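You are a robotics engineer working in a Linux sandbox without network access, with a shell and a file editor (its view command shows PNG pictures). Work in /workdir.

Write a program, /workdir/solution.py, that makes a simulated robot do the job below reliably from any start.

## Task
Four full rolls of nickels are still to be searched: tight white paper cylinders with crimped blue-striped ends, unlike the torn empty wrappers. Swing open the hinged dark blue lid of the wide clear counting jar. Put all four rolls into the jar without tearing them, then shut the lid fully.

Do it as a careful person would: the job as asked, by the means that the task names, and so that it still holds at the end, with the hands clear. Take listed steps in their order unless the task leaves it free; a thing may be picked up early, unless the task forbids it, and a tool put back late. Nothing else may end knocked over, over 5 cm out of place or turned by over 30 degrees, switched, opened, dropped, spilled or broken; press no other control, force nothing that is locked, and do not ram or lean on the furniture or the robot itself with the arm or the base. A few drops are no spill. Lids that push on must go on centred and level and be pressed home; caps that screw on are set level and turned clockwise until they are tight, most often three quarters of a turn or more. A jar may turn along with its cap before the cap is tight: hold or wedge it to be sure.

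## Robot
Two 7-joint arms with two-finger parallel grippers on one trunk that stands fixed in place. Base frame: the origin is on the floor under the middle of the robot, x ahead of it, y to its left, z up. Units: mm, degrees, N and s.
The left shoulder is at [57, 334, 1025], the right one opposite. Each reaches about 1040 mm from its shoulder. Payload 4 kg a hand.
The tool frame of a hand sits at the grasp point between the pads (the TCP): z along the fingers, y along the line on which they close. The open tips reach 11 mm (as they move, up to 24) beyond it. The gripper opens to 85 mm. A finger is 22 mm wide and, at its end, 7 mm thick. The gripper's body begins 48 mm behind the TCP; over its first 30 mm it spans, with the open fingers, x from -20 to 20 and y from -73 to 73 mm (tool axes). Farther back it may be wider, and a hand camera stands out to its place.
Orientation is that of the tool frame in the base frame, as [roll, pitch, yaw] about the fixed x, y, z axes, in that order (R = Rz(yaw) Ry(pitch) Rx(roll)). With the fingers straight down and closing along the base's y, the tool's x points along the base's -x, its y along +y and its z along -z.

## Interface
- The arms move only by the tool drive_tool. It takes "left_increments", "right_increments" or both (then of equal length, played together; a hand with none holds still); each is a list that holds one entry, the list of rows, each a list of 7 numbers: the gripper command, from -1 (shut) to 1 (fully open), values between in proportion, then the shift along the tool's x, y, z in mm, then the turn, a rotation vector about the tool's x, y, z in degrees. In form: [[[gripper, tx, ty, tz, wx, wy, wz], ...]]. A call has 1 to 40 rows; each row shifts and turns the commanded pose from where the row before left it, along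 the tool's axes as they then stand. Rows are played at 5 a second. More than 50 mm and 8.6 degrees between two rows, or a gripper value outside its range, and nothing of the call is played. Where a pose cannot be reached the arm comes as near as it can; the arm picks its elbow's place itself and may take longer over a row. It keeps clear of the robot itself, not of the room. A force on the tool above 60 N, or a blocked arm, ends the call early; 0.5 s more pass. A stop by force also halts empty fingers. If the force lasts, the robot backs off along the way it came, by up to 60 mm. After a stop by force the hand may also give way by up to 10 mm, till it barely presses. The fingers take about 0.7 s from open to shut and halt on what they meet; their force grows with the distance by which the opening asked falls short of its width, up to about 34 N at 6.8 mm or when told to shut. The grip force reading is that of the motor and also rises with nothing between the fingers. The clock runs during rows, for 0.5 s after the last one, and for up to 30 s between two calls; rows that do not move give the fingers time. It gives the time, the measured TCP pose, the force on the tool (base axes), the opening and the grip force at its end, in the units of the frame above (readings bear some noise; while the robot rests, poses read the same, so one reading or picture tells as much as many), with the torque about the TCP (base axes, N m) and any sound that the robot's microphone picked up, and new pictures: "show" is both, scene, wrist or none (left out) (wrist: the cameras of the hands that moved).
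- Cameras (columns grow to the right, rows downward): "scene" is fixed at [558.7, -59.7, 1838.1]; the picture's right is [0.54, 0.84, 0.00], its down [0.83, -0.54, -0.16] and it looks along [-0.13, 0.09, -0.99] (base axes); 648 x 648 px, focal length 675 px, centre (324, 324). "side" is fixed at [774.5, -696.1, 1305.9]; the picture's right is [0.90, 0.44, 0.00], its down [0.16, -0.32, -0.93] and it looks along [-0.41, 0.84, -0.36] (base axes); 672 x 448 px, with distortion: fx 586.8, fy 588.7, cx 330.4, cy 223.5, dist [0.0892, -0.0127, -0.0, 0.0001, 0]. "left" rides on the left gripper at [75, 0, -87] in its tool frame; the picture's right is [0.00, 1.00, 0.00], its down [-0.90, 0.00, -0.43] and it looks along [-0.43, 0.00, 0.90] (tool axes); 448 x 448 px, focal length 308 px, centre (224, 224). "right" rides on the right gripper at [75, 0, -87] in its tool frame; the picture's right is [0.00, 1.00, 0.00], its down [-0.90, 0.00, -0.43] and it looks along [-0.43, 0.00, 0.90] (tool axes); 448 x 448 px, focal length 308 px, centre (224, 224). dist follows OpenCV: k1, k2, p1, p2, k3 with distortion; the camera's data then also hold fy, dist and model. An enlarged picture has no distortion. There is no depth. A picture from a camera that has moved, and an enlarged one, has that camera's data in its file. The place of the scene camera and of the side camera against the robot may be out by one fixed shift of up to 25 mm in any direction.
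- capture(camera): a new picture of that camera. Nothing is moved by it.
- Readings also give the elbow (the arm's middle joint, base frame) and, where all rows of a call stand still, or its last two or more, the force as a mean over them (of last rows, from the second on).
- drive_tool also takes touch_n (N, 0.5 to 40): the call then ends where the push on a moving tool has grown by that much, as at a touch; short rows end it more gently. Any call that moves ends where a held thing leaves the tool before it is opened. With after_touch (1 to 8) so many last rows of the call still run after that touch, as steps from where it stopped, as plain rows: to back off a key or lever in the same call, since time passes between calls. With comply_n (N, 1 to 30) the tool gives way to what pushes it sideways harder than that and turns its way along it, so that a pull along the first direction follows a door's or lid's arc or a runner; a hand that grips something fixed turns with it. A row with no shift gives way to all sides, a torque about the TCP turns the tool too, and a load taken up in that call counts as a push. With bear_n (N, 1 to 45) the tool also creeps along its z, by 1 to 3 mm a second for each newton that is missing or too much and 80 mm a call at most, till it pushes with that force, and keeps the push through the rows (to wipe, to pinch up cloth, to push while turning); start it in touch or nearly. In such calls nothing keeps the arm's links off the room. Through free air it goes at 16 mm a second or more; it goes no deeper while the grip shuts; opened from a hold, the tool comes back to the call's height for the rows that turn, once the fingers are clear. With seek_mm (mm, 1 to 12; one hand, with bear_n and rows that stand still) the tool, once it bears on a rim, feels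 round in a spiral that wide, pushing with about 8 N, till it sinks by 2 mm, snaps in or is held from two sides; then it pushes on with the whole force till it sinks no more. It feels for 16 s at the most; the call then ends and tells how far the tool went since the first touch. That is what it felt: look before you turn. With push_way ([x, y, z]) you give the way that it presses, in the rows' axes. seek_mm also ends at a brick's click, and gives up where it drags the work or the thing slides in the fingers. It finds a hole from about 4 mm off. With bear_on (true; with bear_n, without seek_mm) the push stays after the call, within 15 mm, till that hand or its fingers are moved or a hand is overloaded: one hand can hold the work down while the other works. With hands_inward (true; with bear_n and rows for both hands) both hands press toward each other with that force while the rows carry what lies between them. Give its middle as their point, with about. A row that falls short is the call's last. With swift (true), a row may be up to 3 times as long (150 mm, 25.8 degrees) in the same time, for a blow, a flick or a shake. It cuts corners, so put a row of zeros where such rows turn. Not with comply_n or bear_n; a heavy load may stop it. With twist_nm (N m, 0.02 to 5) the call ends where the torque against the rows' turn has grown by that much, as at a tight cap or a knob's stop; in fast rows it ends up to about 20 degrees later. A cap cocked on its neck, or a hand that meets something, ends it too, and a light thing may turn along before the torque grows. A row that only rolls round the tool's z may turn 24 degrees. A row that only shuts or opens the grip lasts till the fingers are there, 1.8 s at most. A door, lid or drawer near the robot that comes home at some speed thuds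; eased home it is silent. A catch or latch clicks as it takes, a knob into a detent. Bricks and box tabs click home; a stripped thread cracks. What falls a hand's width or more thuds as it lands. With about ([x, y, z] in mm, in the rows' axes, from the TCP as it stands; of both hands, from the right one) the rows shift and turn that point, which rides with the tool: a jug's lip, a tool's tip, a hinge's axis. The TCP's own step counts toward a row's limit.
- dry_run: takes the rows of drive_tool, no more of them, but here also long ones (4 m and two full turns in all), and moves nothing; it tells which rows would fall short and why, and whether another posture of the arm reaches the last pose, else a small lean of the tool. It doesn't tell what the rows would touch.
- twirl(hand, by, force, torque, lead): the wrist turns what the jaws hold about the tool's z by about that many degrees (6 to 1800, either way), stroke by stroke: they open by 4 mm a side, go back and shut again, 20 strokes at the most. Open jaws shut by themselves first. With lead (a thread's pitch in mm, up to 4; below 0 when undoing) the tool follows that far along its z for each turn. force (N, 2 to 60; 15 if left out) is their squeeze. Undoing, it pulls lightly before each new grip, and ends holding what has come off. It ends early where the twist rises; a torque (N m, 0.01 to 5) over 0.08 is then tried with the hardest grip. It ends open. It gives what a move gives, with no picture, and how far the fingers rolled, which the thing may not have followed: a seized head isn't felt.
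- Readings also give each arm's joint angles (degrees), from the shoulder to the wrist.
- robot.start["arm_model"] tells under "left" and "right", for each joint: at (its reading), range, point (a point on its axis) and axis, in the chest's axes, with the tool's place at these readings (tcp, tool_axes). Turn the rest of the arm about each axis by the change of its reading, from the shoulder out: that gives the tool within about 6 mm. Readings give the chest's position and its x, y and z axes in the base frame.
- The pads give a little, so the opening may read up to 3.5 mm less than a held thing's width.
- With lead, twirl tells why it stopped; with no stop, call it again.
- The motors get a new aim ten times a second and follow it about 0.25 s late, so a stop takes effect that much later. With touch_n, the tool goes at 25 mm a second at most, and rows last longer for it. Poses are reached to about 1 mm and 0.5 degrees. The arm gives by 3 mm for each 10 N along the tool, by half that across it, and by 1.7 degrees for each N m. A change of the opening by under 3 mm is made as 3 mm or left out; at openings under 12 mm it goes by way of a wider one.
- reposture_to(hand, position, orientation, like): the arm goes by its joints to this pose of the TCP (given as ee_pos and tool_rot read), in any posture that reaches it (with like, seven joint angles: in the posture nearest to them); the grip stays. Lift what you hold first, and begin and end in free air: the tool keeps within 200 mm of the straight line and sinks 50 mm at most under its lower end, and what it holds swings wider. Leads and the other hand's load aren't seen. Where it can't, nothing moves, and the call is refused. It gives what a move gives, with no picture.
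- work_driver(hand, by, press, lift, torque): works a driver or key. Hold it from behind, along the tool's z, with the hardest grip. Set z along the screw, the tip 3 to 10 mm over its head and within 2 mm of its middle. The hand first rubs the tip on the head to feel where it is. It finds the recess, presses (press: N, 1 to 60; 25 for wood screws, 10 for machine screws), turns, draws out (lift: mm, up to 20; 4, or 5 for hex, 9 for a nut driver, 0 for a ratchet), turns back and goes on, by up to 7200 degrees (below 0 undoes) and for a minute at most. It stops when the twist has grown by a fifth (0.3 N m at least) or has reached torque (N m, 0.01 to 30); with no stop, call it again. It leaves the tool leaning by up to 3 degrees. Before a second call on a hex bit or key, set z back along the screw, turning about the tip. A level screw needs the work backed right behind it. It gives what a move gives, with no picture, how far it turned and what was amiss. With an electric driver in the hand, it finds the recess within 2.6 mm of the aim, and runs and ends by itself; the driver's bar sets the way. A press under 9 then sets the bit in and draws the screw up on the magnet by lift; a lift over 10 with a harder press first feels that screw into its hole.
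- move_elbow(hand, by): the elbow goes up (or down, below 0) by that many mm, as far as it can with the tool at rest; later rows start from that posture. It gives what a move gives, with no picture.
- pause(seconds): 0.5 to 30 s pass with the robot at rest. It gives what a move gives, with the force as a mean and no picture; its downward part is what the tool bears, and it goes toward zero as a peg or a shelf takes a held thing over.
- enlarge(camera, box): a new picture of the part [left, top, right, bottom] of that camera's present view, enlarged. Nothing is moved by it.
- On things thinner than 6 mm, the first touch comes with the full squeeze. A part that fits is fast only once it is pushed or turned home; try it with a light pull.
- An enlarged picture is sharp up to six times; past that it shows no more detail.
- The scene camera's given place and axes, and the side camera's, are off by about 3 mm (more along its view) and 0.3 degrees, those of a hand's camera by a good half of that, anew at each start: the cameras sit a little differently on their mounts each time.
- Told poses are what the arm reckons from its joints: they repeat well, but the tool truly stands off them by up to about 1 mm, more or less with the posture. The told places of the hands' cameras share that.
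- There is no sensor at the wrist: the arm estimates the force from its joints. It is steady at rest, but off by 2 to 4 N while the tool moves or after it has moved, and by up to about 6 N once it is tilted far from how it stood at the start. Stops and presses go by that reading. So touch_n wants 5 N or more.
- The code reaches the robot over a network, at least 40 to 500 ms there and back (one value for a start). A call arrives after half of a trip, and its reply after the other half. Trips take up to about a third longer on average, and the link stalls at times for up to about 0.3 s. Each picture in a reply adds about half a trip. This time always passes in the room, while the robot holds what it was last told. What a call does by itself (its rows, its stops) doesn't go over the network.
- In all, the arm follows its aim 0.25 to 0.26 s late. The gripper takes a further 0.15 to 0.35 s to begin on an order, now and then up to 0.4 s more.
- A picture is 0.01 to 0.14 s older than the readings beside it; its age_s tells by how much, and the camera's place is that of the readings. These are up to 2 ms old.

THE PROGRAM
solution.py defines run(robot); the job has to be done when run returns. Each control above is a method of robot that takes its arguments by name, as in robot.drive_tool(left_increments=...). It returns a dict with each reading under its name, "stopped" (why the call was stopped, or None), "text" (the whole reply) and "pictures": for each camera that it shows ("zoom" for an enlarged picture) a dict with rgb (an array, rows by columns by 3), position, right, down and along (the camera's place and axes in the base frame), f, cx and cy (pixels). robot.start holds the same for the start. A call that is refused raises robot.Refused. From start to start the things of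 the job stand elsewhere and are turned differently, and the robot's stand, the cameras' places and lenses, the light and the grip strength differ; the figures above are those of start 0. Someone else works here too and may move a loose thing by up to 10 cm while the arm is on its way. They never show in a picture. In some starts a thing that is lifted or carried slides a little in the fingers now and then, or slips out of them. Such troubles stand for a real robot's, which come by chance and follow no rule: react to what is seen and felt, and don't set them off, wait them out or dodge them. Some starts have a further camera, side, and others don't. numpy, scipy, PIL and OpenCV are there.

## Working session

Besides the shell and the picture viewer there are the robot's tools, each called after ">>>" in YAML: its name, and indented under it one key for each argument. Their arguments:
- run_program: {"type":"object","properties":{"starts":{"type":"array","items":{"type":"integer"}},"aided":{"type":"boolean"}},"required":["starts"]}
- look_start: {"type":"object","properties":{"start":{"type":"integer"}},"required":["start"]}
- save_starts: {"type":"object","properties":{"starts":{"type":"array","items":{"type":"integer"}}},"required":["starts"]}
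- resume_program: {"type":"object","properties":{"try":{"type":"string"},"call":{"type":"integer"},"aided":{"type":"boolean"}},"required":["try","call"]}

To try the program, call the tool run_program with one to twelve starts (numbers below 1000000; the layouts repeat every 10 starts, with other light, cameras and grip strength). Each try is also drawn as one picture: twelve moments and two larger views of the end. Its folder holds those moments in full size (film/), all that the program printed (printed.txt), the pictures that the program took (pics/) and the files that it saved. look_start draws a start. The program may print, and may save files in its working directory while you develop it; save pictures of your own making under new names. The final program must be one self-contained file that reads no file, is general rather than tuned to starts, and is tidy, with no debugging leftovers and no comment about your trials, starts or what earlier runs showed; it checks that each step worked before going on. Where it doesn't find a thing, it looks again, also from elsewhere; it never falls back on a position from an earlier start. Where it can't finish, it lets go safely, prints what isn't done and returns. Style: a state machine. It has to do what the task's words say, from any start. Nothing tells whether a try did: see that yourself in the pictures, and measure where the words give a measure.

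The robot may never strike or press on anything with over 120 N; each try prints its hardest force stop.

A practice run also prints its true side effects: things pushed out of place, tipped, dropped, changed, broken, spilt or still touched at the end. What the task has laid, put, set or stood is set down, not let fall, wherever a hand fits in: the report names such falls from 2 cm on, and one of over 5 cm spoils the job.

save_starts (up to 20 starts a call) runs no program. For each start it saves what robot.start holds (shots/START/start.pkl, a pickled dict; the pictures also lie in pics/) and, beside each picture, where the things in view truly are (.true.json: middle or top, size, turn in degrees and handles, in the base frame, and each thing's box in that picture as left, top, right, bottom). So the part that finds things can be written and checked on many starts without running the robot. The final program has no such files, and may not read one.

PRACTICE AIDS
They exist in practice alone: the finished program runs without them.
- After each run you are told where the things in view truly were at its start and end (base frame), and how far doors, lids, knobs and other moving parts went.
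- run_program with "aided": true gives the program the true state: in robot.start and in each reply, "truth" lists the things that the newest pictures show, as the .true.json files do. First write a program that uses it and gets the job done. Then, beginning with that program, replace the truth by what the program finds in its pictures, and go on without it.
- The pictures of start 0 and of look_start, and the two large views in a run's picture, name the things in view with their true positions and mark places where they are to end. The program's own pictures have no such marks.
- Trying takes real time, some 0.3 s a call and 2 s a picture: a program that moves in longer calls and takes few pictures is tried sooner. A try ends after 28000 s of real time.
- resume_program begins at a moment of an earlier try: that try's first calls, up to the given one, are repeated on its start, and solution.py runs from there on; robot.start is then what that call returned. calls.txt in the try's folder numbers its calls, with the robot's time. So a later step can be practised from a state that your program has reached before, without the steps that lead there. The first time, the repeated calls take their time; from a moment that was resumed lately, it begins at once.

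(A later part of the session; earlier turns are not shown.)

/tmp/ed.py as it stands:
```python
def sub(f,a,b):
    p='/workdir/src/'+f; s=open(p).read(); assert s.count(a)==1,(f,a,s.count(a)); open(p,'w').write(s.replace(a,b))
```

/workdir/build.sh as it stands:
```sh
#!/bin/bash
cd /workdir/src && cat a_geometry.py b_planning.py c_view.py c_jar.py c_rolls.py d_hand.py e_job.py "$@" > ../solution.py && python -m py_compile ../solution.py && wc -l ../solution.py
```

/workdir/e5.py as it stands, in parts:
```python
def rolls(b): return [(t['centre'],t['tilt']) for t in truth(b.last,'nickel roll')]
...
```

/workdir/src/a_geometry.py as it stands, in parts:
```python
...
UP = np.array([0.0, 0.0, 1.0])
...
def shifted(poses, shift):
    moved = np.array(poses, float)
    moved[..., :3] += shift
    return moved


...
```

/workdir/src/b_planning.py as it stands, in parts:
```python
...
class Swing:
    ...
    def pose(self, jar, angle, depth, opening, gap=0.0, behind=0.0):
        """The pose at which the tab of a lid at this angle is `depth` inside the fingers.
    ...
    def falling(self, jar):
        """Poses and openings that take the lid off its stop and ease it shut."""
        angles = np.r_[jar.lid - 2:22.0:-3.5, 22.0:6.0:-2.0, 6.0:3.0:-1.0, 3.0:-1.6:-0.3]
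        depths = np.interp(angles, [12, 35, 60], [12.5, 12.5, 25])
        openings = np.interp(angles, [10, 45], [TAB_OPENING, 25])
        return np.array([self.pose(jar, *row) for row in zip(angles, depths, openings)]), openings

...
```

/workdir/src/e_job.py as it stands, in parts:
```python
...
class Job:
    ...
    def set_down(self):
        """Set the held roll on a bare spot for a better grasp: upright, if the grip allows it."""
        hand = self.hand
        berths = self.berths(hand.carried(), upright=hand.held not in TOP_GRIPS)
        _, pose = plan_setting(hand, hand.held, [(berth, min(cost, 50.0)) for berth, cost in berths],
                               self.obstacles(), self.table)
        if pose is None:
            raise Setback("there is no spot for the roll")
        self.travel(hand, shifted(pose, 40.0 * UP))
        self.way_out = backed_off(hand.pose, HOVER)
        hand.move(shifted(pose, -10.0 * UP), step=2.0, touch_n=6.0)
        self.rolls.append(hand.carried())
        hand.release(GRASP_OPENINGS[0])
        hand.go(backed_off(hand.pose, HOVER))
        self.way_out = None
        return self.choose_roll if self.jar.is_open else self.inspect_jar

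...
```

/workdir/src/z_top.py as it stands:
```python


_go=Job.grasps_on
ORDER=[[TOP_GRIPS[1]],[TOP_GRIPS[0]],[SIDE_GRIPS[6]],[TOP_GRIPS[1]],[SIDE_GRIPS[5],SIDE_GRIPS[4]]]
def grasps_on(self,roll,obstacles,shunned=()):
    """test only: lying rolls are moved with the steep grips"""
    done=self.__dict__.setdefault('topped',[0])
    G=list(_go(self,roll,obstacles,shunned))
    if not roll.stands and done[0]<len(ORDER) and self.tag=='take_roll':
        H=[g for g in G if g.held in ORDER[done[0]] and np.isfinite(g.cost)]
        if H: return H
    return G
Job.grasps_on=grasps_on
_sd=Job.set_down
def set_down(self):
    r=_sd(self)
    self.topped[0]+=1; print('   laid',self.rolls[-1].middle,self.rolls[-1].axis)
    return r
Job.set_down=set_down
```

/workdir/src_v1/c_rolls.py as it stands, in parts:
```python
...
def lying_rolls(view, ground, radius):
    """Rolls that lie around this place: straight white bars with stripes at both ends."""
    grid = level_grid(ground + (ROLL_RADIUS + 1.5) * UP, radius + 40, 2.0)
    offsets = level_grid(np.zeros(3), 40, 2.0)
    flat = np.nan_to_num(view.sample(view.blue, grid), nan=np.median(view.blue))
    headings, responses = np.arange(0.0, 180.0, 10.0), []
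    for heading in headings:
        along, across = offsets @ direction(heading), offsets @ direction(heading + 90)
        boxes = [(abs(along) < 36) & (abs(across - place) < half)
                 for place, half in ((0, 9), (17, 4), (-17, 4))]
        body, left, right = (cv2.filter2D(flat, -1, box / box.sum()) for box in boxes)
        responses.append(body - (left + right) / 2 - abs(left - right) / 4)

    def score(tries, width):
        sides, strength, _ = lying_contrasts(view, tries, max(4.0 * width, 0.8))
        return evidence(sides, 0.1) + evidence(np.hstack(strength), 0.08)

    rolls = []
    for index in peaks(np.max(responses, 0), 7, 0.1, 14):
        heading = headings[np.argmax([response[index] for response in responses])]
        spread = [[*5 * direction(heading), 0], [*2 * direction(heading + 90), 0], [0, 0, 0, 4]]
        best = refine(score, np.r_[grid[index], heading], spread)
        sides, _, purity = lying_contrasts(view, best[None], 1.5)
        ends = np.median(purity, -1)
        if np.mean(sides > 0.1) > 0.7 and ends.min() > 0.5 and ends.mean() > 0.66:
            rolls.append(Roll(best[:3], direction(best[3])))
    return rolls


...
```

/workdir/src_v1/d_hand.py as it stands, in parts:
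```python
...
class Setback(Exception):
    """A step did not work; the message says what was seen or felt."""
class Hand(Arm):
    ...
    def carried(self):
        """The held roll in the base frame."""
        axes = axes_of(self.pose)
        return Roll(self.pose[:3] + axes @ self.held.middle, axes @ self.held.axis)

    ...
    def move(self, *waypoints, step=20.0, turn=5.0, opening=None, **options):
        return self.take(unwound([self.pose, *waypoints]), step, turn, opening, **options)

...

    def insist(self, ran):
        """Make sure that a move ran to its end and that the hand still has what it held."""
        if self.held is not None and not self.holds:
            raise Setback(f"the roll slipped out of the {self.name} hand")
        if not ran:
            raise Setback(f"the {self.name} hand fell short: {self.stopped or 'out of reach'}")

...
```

View /workdir/v/sc.png

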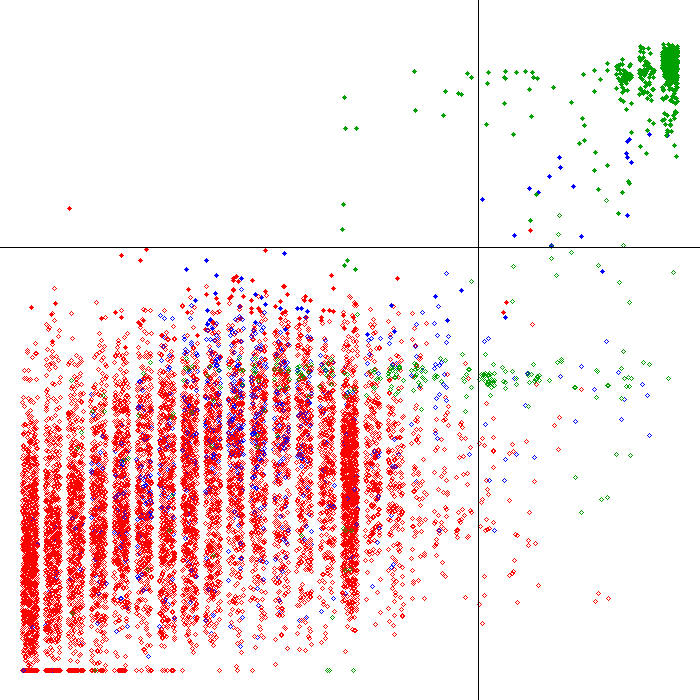

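```bash
cd /workdir; cat > /tmp/p3.py <<'EOF'
import sys; sys.path.insert(0,'/tmp')
from ed import sub
B='b_planning.py'; E='e_job.py'; A='a_geometry.py'
sub('c_rolls.py',"        if np.mean(sides > 0.1) > 0.7 and ends.min() > 0.5 and ends.mean() > 0.66:","        if ends.min() > 0.5 and ends.mean() > max(1.0 - np.mean(sides > 0.1) / 2, 0.66):")
sub('d_hand.py','''    def insist(self, ran):
        """Make sure that a move ran to its end and that the hand still has what it held."""
        if self.held is not None and not self.holds:
            raise Setback(f"the roll slipped out of the {self.name} hand")
''','''    def check_hold(self):
        if self.held is not None and not self.holds:
            raise Setback(f"the roll slipped out of the {self.name} hand")

    def insist(self, ran):
        """Make sure that a move ran to its end and that the hand still has what it held."""
        self.check_hold()
''')
sub(E,'''        hand.move(shifted(pose, -10.0 * UP), step=2.0, touch_n=6.0)
        self.rolls.append(hand.carried())
''','''        for _ in range(2):  # a touch well above the table has to be felt twice
            if hand.pose[2] > pose[2] + 6.0:
                hand.move(shifted(pose, -10.0 * UP), step=2.0, touch_n=6.0)
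                hand.check_hold()
        self.rolls.append(hand.carried())
''')
EOF
python /tmp/p3.py; ./build.sh z_log.py z_top.py; sed -n '/    def berths/,/# -------.* states/p' src/e_job.py; awk 'length>112' src/[a-e]*.py
```

```text
1694 ../solution.py
    def berths(self, roll, upright):
        """Ways for a roll to stand, or to lie, on a free spot, each with the cost of going on from there."""
        obstacles, spots = self.obstacles(but=roll, lid=LID_OPEN), []
        for spot in sorted(self.spots, key=lambda spot: apart(spot, roll.middle)):
            if (all(apart(spot, other) > 45.0 for other in spots)
                    and min(distance(spot + ROLL_RADIUS * UP) for distance in obstacles) > 45.0):
                spots.append(spot)
        if upright:
            berths, onward = map(standing_roll, spots), self.deposit_costs()
        else:
            berths = itertools.starmap(lying_roll, itertools.product(spots, range(0, 180, 30)))
            onward = dict.fromkeys(itertools.product(self.hands, SIDE_GRIPS[:2]), REGRASP_COST)
        options = [(berth, apart(berth.middle, roll.middle) / 200
                    + min(cost + plan_grasp(hand, held, berth, obstacles, self.table).cost
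                          for (hand, held), cost in onward.items())) for berth in berths]
        return sorted(options, key=lambda option: option[1])

    def grasps_on(self, roll, obstacles, shunned=()):
        grips = END_GRIPS + SIDE_GRIPS if roll.stands else SIDE_GRIPS + TOP_GRIPS
        for hand, (rank, held) in itertools.product(self.hands, enumerate(grips)):
            grasp = plan_grasp(hand, held, roll, obstacles, self.table, shunned)
            bother = 0.1 * rank + 0.7 * (hand is not self.hand) + 4.0 * (held in TOP_GRIPS)
            yield replace(grasp, cost=grasp.cost + bother)

    def behind_lid(self, roll):
        """Whether a roll is so much easier to take with the lid shut that it should be moved then."""
        opened, shut = (min(grasp.cost for grasp in self.grasps_on(roll, obstacles)) for obstacles in
                        ([replace(self.jar, lid=LID_OPEN).distance], self.obstacles(but=roll, lid=0.0)))
        return opened > shut + (6.0 if self.jar.is_open else 2.5)

    def choose_grasp(self, roll):
        """The best grasp on a roll with which it can also be put where it has to go."""
        obstacles = self.obstacles(but=roll)
        grasps = sorted(self.grasps_on(roll, obstacles, self.failed_grasps), key=lambda grasp: grasp.cost)
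        direct = self.deposit_costs() if self.jar.is_open else {}
        cost, best = min(((grasp.cost + direct.get((grasp.arm, grasp.held), np.inf), grasp)
                          for grasp in grasps), key=lambda option: option[0])
        for regrasps, grips in enumerate((END_GRIPS + SIDE_GRIPS, TOP_GRIPS), 1):
            berths = self.berths(roll, upright=regrasps == 1) if cost > regrasps * REGRASP_COST else []
            for grasp in grasps:
                total = grasp.cost + REGRASP_COST
                if berths and grasp.held in grips and total + berths[0][1] < cost:
                    total += plan_setting(grasp.arm, grasp.held, berths, obstacles, self.table)[0]
                    if total < cost:
                        cost, best = total, grasp
        if np.isinf(cost):
            raise Setback("neither hand can take the roll to the jar")
        return best

    # ------------------------------------------------------------ states
```

>>> run_program:
  starts: [111,114,117,119]
  aided: true

```text
start 111: the program ran to its end; ended at 514 s after 241 calls; force stops 0; side effects: none; picture: runs/033_start111/film.png
truly, at the start (base frame, mm): counting jar lid middle [444.0, -137.0, 897.0], turned to -0.0 degrees (shut 0.0, open 110.0); nickel roll middle [660.0, -19.0, 774.0], turned -90.0 degrees; counting jar middle [444.0, -138.0, 825.0], turned -162.0 degrees; nickel roll middle [665.0, 91.0, 774.0], turned -90.0 degrees; nickel roll middle [530.0, -20.0, 800.0], turned -90.0 degrees; nickel roll middle [530.0, 100.0, 800.0], turned -90.0 degrees; jar reset button middle [453.0, -166.0, 904.0], slid to -0.0 (shut 0.0, open 2.0); crimped wrapper end middle [530.0, 100.0, 833.0], turned -90.0 degrees; crimped wrapper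 end middle [530.0, -20.0, 833.0], turned -90.0 degrees; crimped wrapper end middle [632.0, 91.0, 774.0], turned -90.0 degrees; crimped wrapper end middle [627.0, -19.0, 774.0], turned -90.0 degrees
truly, at the end (base frame, mm): counting jar lid middle [444.0, -137.0, 897.0], turned to -0.0 degrees (shut 0.0, open 110.0); nickel roll middle [452.0, -118.0, 804.0], turned 165.0 degrees; counting jar middle [444.0, -138.0, 825.0], turned -162.0 degrees; nickel roll middle [434.0, -156.0, 804.0], turned 151.0 degrees; nickel roll middle [463.0, -147.0, 804.0], turned -122.0 degrees; nickel roll middle [422.0, -127.0, 804.0], turned 90.0 degrees; jar reset button middle [453.0, -167.0, 904.0], slid to -0.0 (shut 0.0, open 2.0)
truly, parts that move: counting jar lid turns from 0 (shut) to 110 (open) degrees: -0 at the start, -0 to 110 on the way, -0 at the end; jar reset button slides from 0 (shut) to 2 (open) mm: -0 at the start, -0 to -0 on the way, -0 at the end; right coin feeler slides from 0 (shut) to 5 (open) mm: -0 at the start, -0 to -0 on the way, -0 at the end; left coin feeler slides from 0 (shut) to 5 (open) mm: -0 at the start, -0 to -0 on the way, -0 at the end
Done: all four rolls are in the jar and its lid is shut.

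start 114: the program ran to its end; ended at 608 s after 309 calls; force stops 0; side effects: none; picture: runs/033_start114/film.png
truly, at the start (base frame, mm): counting jar lid middle [454.0, -236.0, 897.0], turned to -0.0 degrees (shut 0.0, open 110.0); nickel roll middle [660.0, -19.0, 774.0], turned -90.0 degrees; counting jar middle [455.0, -235.0, 825.0], turned -33.0 degrees; nickel roll middle [665.0, 91.0, 774.0], turned -90.0 degrees; nickel roll middle [530.0, -20.0, 800.0], turned -90.0 degrees; nickel roll middle [530.0, 100.0, 800.0], turned -90.0 degrees; jar reset button middle [471.0, -210.0, 904.0], slid to -0.0 (shut 0.0, open 2.0); crimped wrapper end middle [530.0, 100.0, 833.0], turned -90.0 degrees; crimped wrapper end middle [530.0, -20.0, 833.0], turned -90.0 degrees
truly, at the end (base frame, mm): counting jar lid middle [454.0, -236.0, 897.0], turned to -0.0 degrees (shut 0.0, open 110.0); nickel roll middle [479.0, -230.0, 804.0], turned -140.0 degrees; counting jar middle [455.0, -235.0, 825.0], turned -33.0 degrees; nickel roll middle [432.0, -237.0, 804.0], turned 88.0 degrees; nickel roll middle [459.0, -256.0, 804.0], turned -137.0 degrees; nickel roll middle [449.0, -208.0, 804.0], turned 45.0 degrees; right coin feeler middle [465.0, -241.0, 895.0], slid to -0.0 (shut 0.0, open 5.0); left coin feeler middle [445.0, -229.0, 895.0], slid to -0.0 (shut 0.0, open 5.0); jar reset button middle [471.0, -210.0, 904.0], slid to -0.0 (shut 0.0, open 2.0); crimped wrapper end middle [459.0, -256.0, 837.0], turned -137.0 degrees; crimped wrapper end middle [479.0, -230.0, 837.0], turned -140.0 degrees
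truly, parts that move: counting jar lid turns from 0 (shut) to 110 (open) degrees: -0 at the start, -0 to 110 on the way, -0 at the end; jar reset button slides from 0 (shut) to 2 (open) mm: -0 at the start, -0 to -0 on the way, -0 at the end; left coin feeler slides from 0 (shut) to 5 (open) mm: -0 at the start, -0 to -0 on the way, -0 at the end; right coin feeler slides from 0 (shut) to 5 (open) mm: -0 at the start, -0 to -0 on the way, -0 at the end
take_roll: the roll slipped out of the right hand
put_in_jar: the roll slipped out of the right hand
shut_lid: the right arm would fall short
Done: all four rolls are in the jar and its lid is shut.

start 117: the program ran to its end; ended at 697 s after 315 calls; force stops 0; side effects: none; picture: runs/033_start117/film.png
truly, at the start (base frame, mm): counting jar lid middle [508.0, -67.0, 897.0], turned to -0.0 degrees (shut 0.0, open 110.0); nickel roll middle [710.0, 31.0, 774.0], turned -90.0 degrees; counting jar middle [507.0, -67.0, 825.0], turned 118.0 degrees; nickel roll middle [715.0, 141.0, 774.0], turned -90.0 degrees; nickel roll middle [580.0, 30.0, 800.0], turned -90.0 degrees; nickel roll middle [580.0, 150.0, 800.0], turned -90.0 degrees; jar reset button middle [480.0, -81.0, 904.0], slid to -0.0 (shut 0.0, open 2.0)
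truly, at the end (base frame, mm): counting jar lid middle [507.0, -67.0, 897.0], turned to -0.0 degrees (shut 0.0, open 110.0); nickel roll middle [485.0, -61.0, 805.0], turned -45.0 degrees; counting jar middle [506.0, -68.0, 825.0], turned 116.0 degrees; nickel roll middle [500.0, -86.0, 804.0], turned -108.0 degrees; nickel roll middle [529.0, -74.0, 804.0], turned -136.0 degrees; nickel roll middle [514.0, -43.0, 804.0], turned -30.0 degrees
truly, parts that move: counting jar lid turns from 0 (shut) to 110 (open) degrees: -0 at the start, -0 to 110 on the way, -0 at the end; jar reset button slides from 0 (shut) to 2 (open) mm: -0 at the start, -0 to -0 on the way, -0 at the end; right coin feeler slides from 0 (shut) to 5 (open) mm: -0 at the start, -0 to -0 on the way, -0 at the end; left coin feeler slides from 0 (shut) to 5 (open) mm: -0 at the start, -0 to -0 on the way, -0 at the end; small loupe lens turns from 0 (shut) to -170 (open) degrees: -0 at the start, -0 to -0 on the way, -0 at the end
take_roll: the roll slipped out of the left hand
take_roll: the roll slipped out of the left hand
Done: all four rolls are in the jar and its lid is shut.

start 119: the program ran to its end; ended at 567 s after 254 calls; force stops 0; side effects: none; picture: runs/033_start119/film.png
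truly, at the start (base frame, mm): counting jar lid middle [487.0, -18.0, 897.0], turned to -0.0 degrees (shut 0.0, open 110.0); nickel roll middle [660.0, 81.0, 774.0], turned -90.0 degrees; counting jar middle [488.0, -19.0, 825.0], turned -146.0 degrees; nickel roll middle [665.0, 191.0, 774.0], turned -90.0 degrees; nickel roll middle [530.0, 80.0, 800.0], turned -90.0 degrees; nickel roll middle [530.0, 200.0, 800.0], turned -90.0 degrees; jar reset button middle [505.0, -44.0, 904.0], slid to -0.0 (shut 0.0, open 2.0); crimped wrapper end middle [530.0, 200.0, 833.0], turned -90.0 degrees; crimped wrapper end middle [530.0, 80.0, 833.0], turned -90.0 degrees; crimped wrapper end middle [632.0, 191.0, 774.0], turned -90.0 degrees
truly, at the end (base frame, mm): counting jar lid middle [488.0, -19.0, 897.0], turned to -0.0 degrees (shut 0.0, open 110.0); nickel roll middle [484.0, -45.0, 804.0], turned -39.0 degrees; counting jar middle [489.0, -20.0, 825.0], turned -147.0 degrees; nickel roll middle [464.0, -15.0, 804.0], turned 165.0 degrees; nickel roll middle [494.0, 3.0, 804.0], turned -75.0 degrees; nickel roll middle [513.0, -25.0, 804.0], turned -165.0 degrees
truly, parts that move: counting jar lid turns from 0 (shut) to 110 (open) degrees: -0 at the start, -0 to 110 on the way, -0 at the end; jar reset button slides from 0 (shut) to 2 (open) mm: -0 at the start, -0 to -0 on the way, -0 at the end; right coin feeler slides from 0 (shut) to 5 (open) mm: -0 at the start, -0 to -0 on the way, -0 at the end; left coin feeler slides from 0 (shut) to 5 (open) mm: -0 at the start, -0 to -0 on the way, -0 at the end; small loupe lens turns from 0 (shut) to -170 (open) degrees: -0 at the start, -0 to -0 on the way, -0 at the end
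Done: all four rolls are in the jar and its lid is shut.
```

```bash
cd /workdir; for s in 111 114 117 119; do echo == $s; grep -v "^>\|   jar\|STOP.*changed by\|rolls \[" runs/033_start$s/log.txt | cut -c1-100 | awk '/FORE/{n++; if(n>1) next} /grasp/{printf "%s%s ",substr($2,1,1),$3; next} /laid/{printf "(z %s) ",$4; next} {print}' ; done; grep -A2 DRY runs/033_start114/log.txt | cut -c1-260
```

```text
== 111
r0 r0 r10 (z 771.1]) r9 (z 773.7]) r8    FORE 124 [ 91. 173.] [ -38.  -178.4 -165. ]
(z 801.5]) r0 l10 (z 773.4]) r6 (z 800.2]) r1 Done: all four rolls are in the jar and its lid is shut.
== 114
r0 r0 r10    STOP 100 stopped in row 8 (right hand): the held thing left the tool; the commanded pose is now t
take_roll: the roll slipped out of the right hand
r10 (z 772.2]) r9 (z 774.4]) r8    FORE 159 [112. 128.] [ -31.  -189.7 -166.5]
(z 802.2]) r0    STOP 177 stopped in row 6 (right hand): the held thing left the tool; the commanded pose is now t
put_in_jar: the roll slipped out of the right hand
r0 l10 (z 772.3]) r6 (z 801.1]) r1    DRY 285 right hand would fall short: row 28, 29, 30 (row 28: joint 1, 6 at its end (1 is at the s
shut_lid: the right arm would fall short
   HEARD 301 heard: thud
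Done: all four rolls are in the jar and its lid is shut.
== 117
l0    STOP 51 stopped in row 7 (left hand): the held thing left the tool; the commanded pose is now the
take_roll: the roll slipped out of the left hand
l0    STOP 75 stopped in row 7 (left hand): the held thing left the tool; the commanded pose is now the
take_roll: the roll slipped out of the left hand
l0 l0 l10 (z 773.2]) l9 (z 774.) r8 (z 802.3]) r1 l10 (z 771.8]) r6 (z 799.7]) r0 Done: all four rolls are in the jar and its lid is shut.
== 119
r0 r0 l10 (z 775.4]) l9 (z 774.9]) l8 (z 802.6]) l0 l10 (z 775.) r6 (z 800.4]) r0 Done: all four rolls are in the jar and its lid is shut.
   DRY 285 right hand would fall short: row 28, 29, 30 (row 28: joint 1, 6 at its end (1 is at the shoulder); short by 4.0 mm and 0.0 degrees; another posture of the arm reaches the last pose)
shut_lid: the right arm would fall short
> recover 285 556 r dev 166 [-153, -45, -135, 48, -43, 118, -32]
```

```bash
cd /workdir; grep -v FORE runs/033_start114/log.txt | tail -22 | cut -c1-150; sed -n 286,310p runs/033_start114/calls.txt | tr '\n' ';'; echo; grep -l "HEARD.*thud" runs/02[1-9]*/log.txt runs/03*/log.txt | while read f; do awk -v f=$f '/^>/{s=$2} /HEARD.*thud/{print f, s, $2}' $f; done | grep lid; ls runs/02[1-9]*/log.txt runs/03*/log.txt | wc -l; cat src/z_thud.py
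```

```text
   STOP 252 stopped in row 25 (right hand): the force on the tool changed by as much as was asked; the commanded pose now lies on the row's line, as f
   laid [592.9  86.9 801.1] [ 0. -0.  1.]
> choose_roll 254 501 r dev 166 [-160, -67, -141, 62, -86, 100, -50]
> inspect_roll 254 501 r dev 166 [-160, -67, -141, 62, -86, 100, -50]
   rolls [([592.0, 91.0], 'S')]
> take_roll 258 507 r dev 160 [-112, -52, -112, 50, -43, 89, -51]
   grasp right 1 [593.2  85.4 848.4   3.9 -14.5 285. ] 50.0 0.2
> put_in_jar 270 526 r dev 163 [-132, -64, -121, 50, -66, 88, -81]
> inspect_jar 277 546 r dev 148 [-136, -38, -121, 91, -29, 84, 20]
   jar [ 454.2 -232.5  760.5] 236.7 110.0 in 4 4 err [-0.8  2.5  0.5] tilt 0 [0, 180, 0, 0]
> shut_lid 281 549 r dev 116 [-86, 11, -116, 100, 16, 75, -33]
   DRY 285 right hand would fall short: row 28, 29, 30 (row 28: joint 1, 6 at its end (1 is at the shoulder); short by 4.0 mm and 0.0 degrees; another
shut_lid: the right arm would fall short
> recover 285 556 r dev 166 [-153, -45, -135, 48, -43, 118, -32]
> inspect_jar 289 569 r dev 2 
   jar [ 454.4 -232.5  760.5] 236.8 110.0 in 4 4 err [-0.6  2.5  0.5] tilt 0 [0, 180, 0, 0]
> shut_lid 294 573 r dev 28 
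   HEARD 301 heard: thud
> inspect_jar 304 600 r dev 34 
   jar [ 453.3 -233.6  760.5] 236.9 0.0 in 4 4 err [-1.7  1.4  0.5] tilt 0 [0, 180, 0, 0]
> withdraw 308 604 r dev 71 
Done: all four rolls are in the jar and its lid is shut.
286 559.7 s drive_tool;287 560.8 s drive_tool;288 561.6 s drive_tool;289 568.7 s reposture_to;290 571.7 s drive_tool;291 572.9 s drive_tool;292 572.9 s capture;293 573.9 s capture;294 574.0 s enlarge;295 577.9 s drive_tool;296 578.0 s capture;297 578.1 s dry_run;298 580.9 s drive_tool;299 582.4 s drive_tool;300 588.7 s drive_tool;301 594.4 s drive_tool;302 596.2 s drive_tool;303 597.4 s drive_tool;304 600.3 s drive_tool;305 603.9 s drive_tool;306 604.0 s capture;307 604.9 s capture;308 605.0 s enlarge;309 608.1 s drive_tool;
runs/021_start45/log.txt shut_lid 233
runs/026_start62/log.txt shut_lid 190
runs/033_start114/log.txt shut_lid 301
47

import builtins
np.set_printoptions(suppress=True,precision=1,linewidth=200)
def run(robot):
    job=Job(robot)
    for h in job.hands: job.offsets[h.name]=np.zeros(3)
    job.jar=Jar(np.array([408.,-88.,759.4]),275.3,110.); job.table=759.4; job.hand=job.hands[1]
    job.jar_in_place=lambda: True
    def swing_lid(poses,openings):
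        s=job.hand; n=len(poses)
        cuts=[0,30,34,37,40,42,44,46,48,50,n]
        angles = np.r_[108:22.0:-3.5, 22.0:6.0:-2.0, 6.0:3.0:-1.0, 3.0:-1.6:-0.3]
        for a,b in zip(cuts[:-1],cuts[1:]):
            d=robot.drive_tool; txt=[]
            class R:
                def drive_tool(_,**k):
                    r=robot.drive_tool(**k); txt.append('heard' in r['text']); return r
            s.robot=R(); s.follow(poses[a:b],openings[a:b]); s.robot=robot
            T=robot.capture(camera='scene')['truth']
            if not any(t['name']=='counting jar lid' for t in T): T=T+robot.capture(camera=s.name)['truth']
            print(angles[b-1].round(1),txt,(s.pose-poses[b-1]).round(1),[(t['centre'][:2],t['yaw'],t['tilt']) for t in T if t['name']=='counting jar'][:1],[t['now'] for t in T if t['name']=='counting jar lid'][:1],s.width)
    job.swing_lid=swing_lid
    job.confirm_swing=lambda w:None
    s=job.choose_swing(); print(s.arm.name,s.ramp,s.last,s.skew,s.last_skew,s.side)
    job.shut_lid()
```

```bash
cd /workdir; sed -e 's/Jar(np.array(\[408.,-88.,759.4\]),275.3,110.); job.table=759.4; job.hand=job.hands\[1\]/Jar(np.array([454.4,-232.5,760.5]),236.8,110.); job.table=760.5; job.hand=job.hands[0]; job.swings=1/' -e 's/cuts=.*/cuts=[0,24,27,29,31,33,35,37,39,41,43,45,48,n]/' -e 's/s=job.choose_swing(); print/s=job.choose_swing(); job.swings=1; print/' src/z_thud.py > src/z_thud2.py; ./build.sh z_thud2.py
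```

```text
1640 ../solution.py
```

>>> resume_program:
  try: "033_start114"
  call: 294
  aided: true

```text
start 114: the program ran to its end; ended at 610 s after 35 calls; force stops 0; side effects: none; picture: runs/034_start114/film.png
truly, at the start (base frame, mm): counting jar lid middle [454.0, -236.0, 897.0], turned to -0.0 degrees (shut 0.0, open 110.0); nickel roll middle [660.0, -19.0, 774.0], turned -90.0 degrees; counting jar middle [455.0, -235.0, 825.0], turned -33.0 degrees; nickel roll middle [665.0, 91.0, 774.0], turned -90.0 degrees; nickel roll middle [530.0, -20.0, 800.0], turned -90.0 degrees; nickel roll middle [530.0, 100.0, 800.0], turned -90.0 degrees; jar reset button middle [471.0, -210.0, 904.0], slid to -0.0 (shut 0.0, open 2.0); crimped wrapper end middle [530.0, 100.0, 833.0], turned -90.0 degrees; crimped wrapper end middle [530.0, -20.0, 833.0], turned -90.0 degrees
truly, at the end (base frame, mm): counting jar lid middle [454.0, -236.0, 897.0], turned to -0.0 degrees (shut 0.0, open 110.0); nickel roll middle [479.0, -230.0, 804.0], turned -140.0 degrees; counting jar middle [455.0, -235.0, 825.0], turned -33.0 degrees; nickel roll middle [432.0, -237.0, 804.0], turned 88.0 degrees; nickel roll middle [459.0, -256.0, 804.0], turned -137.0 degrees; nickel roll middle [449.0, -208.0, 804.0], turned 45.0 degrees; right coin feeler middle [465.0, -241.0, 895.0], slid to -0.0 (shut 0.0, open 5.0); left coin feeler middle [445.0, -229.0, 895.0], slid to -0.0 (shut 0.0, open 5.0); jar reset button middle [471.0, -210.0, 904.0], slid to -0.0 (shut 0.0, open 2.0); crimped wrapper end middle [459.0, -256.0, 837.0], turned -137.0 degrees; crimped wrapper end middle [479.0, -230.0, 837.0], turned -140.0 degrees; crimped wrapper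 end middle [449.0, -208.0, 837.0], turned 45.0 degrees; crimped wrapper end middle [432.0, -237.0, 771.0], turned 88.0 degrees; nickel middle [680.0, -344.0, 765.0], turned 10.0 degrees; nickel middle [680.0, -317.0, 765.0], turned -40.0 degrees; nickel middle [680.0, -290.0, 765.0], turned -90.0 degrees
truly, parts that move: counting jar lid turns from 0 (shut) to 110 (open) degrees: -0 at the start, -0 to 110 on the way, -0 at the end; jar reset button slides from 0 (shut) to 2 (open) mm: -0 at the start, -0 to -0 on the way, -0 at the end; left coin feeler slides from 0 (shut) to 5 (open) mm: -0 at the start, -0 to -0 on the way, -0 at the end; right coin feeler slides from 0 (shut) to 5 (open) mm: -0 at the start, -0 to -0 on the way, -0 at the end
right 40 90 25 0 -1
27.5 [False] [ 1.  -0.4 -0.   0.2  0.4  0.3] [([455.0, -235.0], -33.0, 0)] [27.9] 31.7
20.0 [False] [-0.5  0.2 -0.   0.2 -0.3  0.3] [([455.0, -235.0], -33.0, 0)] [20.3] 34.7
16.0 [False] [ 0.5  0.1  0.6 -0.3  0.2 -0.2] [([455.0, -235.0], -33.0, 0)] [17.0] 34.7
12.0 [False] [-0.7 -0.3 -0.7 -0.2  0.2 -0.2] [([455.0, -235.0], -33.0, 0)] [11.9] 38.1
8.0 [False] [ 0.   0.1  0.1  0.2 -0.4  0.2] [([455.0, -235.0], -33.0, 0)] [8.7] 38.1
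5.0 [False] [ 0.8 -0.1 -0.3  0.1  0.1 -0.4] [([455.0, -235.0], -33.0, 0)] [5.5] 38.1
3.0 [False] [-0.5  0.4  1.1  0.3  0.1  0.3] [([455.0, -235.0], -33.0, 0)] [3.9] 38.1
2.4 [False] [-0.7  0.4 -0.  -0.2  0.2 -0.2] [([455.0, -235.0], -33.0, 0)] [2.9] 38.1
1.8 [False] [ 0.9 -0.8 -0.4  0.2 -0.3  0.3] [([455.0, -235.0], -33.0, 0)] [2.1] 38.1
1.2 [False] [-0.2  0.5  0.2 -0.2  0.2 -0.2] [([455.0, -235.0], -33.0, 0)] [1.8] 38.1
0.6 [False] [-0.   0.1  0.  -0.2  0.2 -0.2] [([455.0, -235.0], -33.0, 0)] [1.1] 38.1
-0.3 [False] [ 0.3 -0.2 -0.1  0.2 -0.3  0.3] [([455.0, -235.0], -33.0, 0)] [0.3] 38.1
-1.5 [False] [ 0.4 -0.1 -0.2  0.3  0.1  0.3] [([455.0, -235.0], -33.0, 0)] [-0.0] 38.1
```

```bash
cd /workdir; sed -e 's/cuts=.*/cuts=[0,28,n]/' -e 's/angles = .*/angles=np.arange(n)/' src/z_thud2.py > src/z_thud3.py; ./build.sh z_thud3.py
```

```text
1640 ../solution.py
```

>>> resume_program:
  try: "033_start114"
  call: 294
  aided: true

```text
start 114: the program ran to its end; ended at 602 s after 12 calls; force stops 0; side effects: none; picture: runs/035_start114/film.png
truly, at the start (base frame, mm): counting jar lid middle [454.0, -236.0, 897.0], turned to -0.0 degrees (shut 0.0, open 110.0); nickel roll middle [660.0, -19.0, 774.0], turned -90.0 degrees; counting jar middle [455.0, -235.0, 825.0], turned -33.0 degrees; nickel roll middle [665.0, 91.0, 774.0], turned -90.0 degrees; nickel roll middle [530.0, -20.0, 800.0], turned -90.0 degrees; nickel roll middle [530.0, 100.0, 800.0], turned -90.0 degrees; jar reset button middle [471.0, -210.0, 904.0], slid to -0.0 (shut 0.0, open 2.0); crimped wrapper end middle [530.0, 100.0, 833.0], turned -90.0 degrees; crimped wrapper end middle [530.0, -20.0, 833.0], turned -90.0 degrees
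truly, at the end (base frame, mm): counting jar lid middle [454.0, -236.0, 897.0], turned to -0.0 degrees (shut 0.0, open 110.0); nickel roll middle [479.0, -230.0, 804.0], turned -140.0 degrees; counting jar middle [455.0, -235.0, 825.0], turned -33.0 degrees; nickel roll middle [432.0, -237.0, 804.0], turned 88.0 degrees; nickel roll middle [459.0, -256.0, 804.0], turned -137.0 degrees; nickel roll middle [449.0, -208.0, 804.0], turned 45.0 degrees; right coin feeler middle [465.0, -241.0, 895.0], slid to -0.0 (shut 0.0, open 5.0); left coin feeler middle [445.0, -229.0, 895.0], slid to -0.0 (shut 0.0, open 5.0); jar reset button middle [471.0, -210.0, 904.0], slid to -0.0 (shut 0.0, open 2.0); crimped wrapper end middle [459.0, -256.0, 837.0], turned -137.0 degrees; crimped wrapper end middle [479.0, -230.0, 837.0], turned -140.0 degrees; crimped wrapper end middle [449.0, -208.0, 837.0], turned 45.0 degrees; crimped wrapper end middle [432.0, -237.0, 771.0], turned 88.0 degrees; nickel middle [680.0, -344.0, 765.0], turned 10.0 degrees; nickel middle [680.0, -317.0, 765.0], turned -40.0 degrees; nickel middle [680.0, -290.0, 765.0], turned -90.0 degrees
truly, parts that move: counting jar lid turns from 0 (shut) to 110 (open) degrees: -0 at the start, -0 to 110 on the way, -0 at the end; jar reset button slides from 0 (shut) to 2 (open) mm: -0 at the start, -0 to -0 on the way, -0 at the end; left coin feeler slides from 0 (shut) to 5 (open) mm: -0 at the start, -0 to -0 on the way, -0 at the end; right coin feeler slides from 0 (shut) to 5 (open) mm: -0 at the start, -0 to -0 on the way, -0 at the end
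right 40 90 25 0 -1
27 [False] [-0.   0.3 -0.4  0.2 -0.  -0.1] [([455.0, -235.0], -33.0, 0)] [18.4] 34.7
51 [False] [ 0.2  0.3  0.  -0.2  0.1 -0.1] [([455.0, -235.0], -33.0, 0)] [-0.0] 38.1
```

```bash
cd /workdir; python - <<'EOF'
import sys; sys.path.insert(0,'/tmp')
from ed import sub
sub('b_planning.py',"angles = np.r_[jar.lid - 2:22.0:-3.5, 22.0:6.0:-2.0, 6.0:3.0:-1.0, 3.0:-1.6:-0.3]","angles = np.r_[jar.lid - 2:22.0:-3.5, 22.0:10.0:-2.0, 10.0:6.0:-1.0, 6.0:-1.6:-0.3]")
EOF
export OMP_NUM_THREADS=1; (timeout 500 python t16.py 3 10 > o1.txt & timeout 500 python t16.py 4 9 > o3.txt; wait); cut -c1-200 o1.txt o3.txt; ./build.sh; awk 'length>112' solution.py; python -m pyflakes solution.py 2>&1 | head
```

```text
580 80 [ 448. -128.] 175 openr r0:0 r0:0 r2:0 l0:1 r2:1 l1:1 shutr ok 14s routes 2 max 0 fore 115
530 -20 [ 444. -138.] 108 openr r0:0 r0:0 r2:1 r0:0 r2:0 r1:0 shutr ok 13s routes 2 max 0 fore 36
530 30 [ 456. -255.] 349 openl l0:0 r1:1 r2:0 r0:0 r2:0 r0:0 shutl ok 12s routes 2 max 0 fore 105
480 30 [408. -87.] 276 openr r1:1 r0:0 r8:2 r1:0 r2:0 l0:1 shutr ok 24s routes 14 max 9 fore 48
530 -20 [ 455. -235.] 237 openr r0:0 r0:0 r2:1 r0:0 r2:0 r1:0 shutr ok 23s routes 11 max 4 fore 36
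580 30 [487. -32.] 75 openl l0:0 l0:0 l7:1 l0:0 r2:1 r0:0 shutl ok 14s routes 2 max 0 fore 59
530 -20 [ 520. -187.] 40 openl l0:0 r0:1 r2:1 r1:0 r2:0 r0:0 shutl ok 14s routes 2 max 0 fore 84
580 30 [507. -67.] 28 openl l0:0 l0:0 l2:1 l0:0 r2:1 r0:0 shutl ok 13s routes 2 max 0 fore 70
530 30 [ 536. -218.] 83 openr r0:0 r0:0 r2:0 r1:0 r2:0 r1:0 shutr ok 14s routes 2 max 1 fore 84
530 80 [488. -19.] 124 openr r0:0 r0:0 r3:0 r0:0 r2:0 r0:0 shutr ok 14s routes 2 max 1 fore 112
530 -20 [ 450. -115.] -125 r8:2 openl l2:1 l0:0 (gap 16/22) l0:0 l1:0 r2:1 r1:0 shutl ok 52s routes 37 max 17 fore 58
580 30 [ 530. -113.] -96 openr r1:0 r0:0 r8:4 r0:0 r2:0 l0:1 shutr ok 44s routes 33 max 23 fore 56
580 -20 [ 485. -125.] -102 openr r1:1 r0:0 r8:2 r0:0 r2:0 l0:1 shutr ok 49s routes 38 max 29 fore 42
580 30 [563. -91.] -114 l8:2 openl l5:1 l1:0 l0:0 r0:1 r2:0 r1:0 (gap 17/22) shutl ok 66s routes 50 max 22 fore 98
580 -20 [445. -75.] -159 openl l1:0 l0:0 l8:1 l0:0 r2:1 r0:0 shutl ok 50s routes 38 max 28 fore 48
480 30 [402. -51.] -194 r8:1 openl 
   left [ 430.  530. 1155.    0.    0.    0.] -> [279. -51. 976. -49. -39. -82.] strain 0.0 0.7 clear [443.  73.]
 [open_lid: no free way for the left hand] openr r1:0 r0:0 r0:0 r2:0 l0:1 shutl ok 44s routes 29 max 26 fore 43
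580 80 [452.  -4.] -210 openl l1:0 l0:0 r2:1 (gap 9/18) r0:0 r2:0 r0:1 shutl ok 42s routes 31 max 26 fore 65
530 80 [467. -92.] 271 openr r0:0 r0:0 r5:1 r0:0 r2:0 l0:1 shutr ok 36s routes 23 max 10 fore 24
480 30 [489. -99.] -57 r8:1 openr r0:3 r1:0 r0:0 r2:0 r0:0 shutr ok 53s routes 40 max 37 fore 53
1615 ../solution.py
python3.13: No module named pyflakes
```

```bash
cd /workdir; cp solution.py final_v2.py; md5sum solution.py
```

```text
576e65f273d8a0465cecdac5a11ed201  solution.py
```

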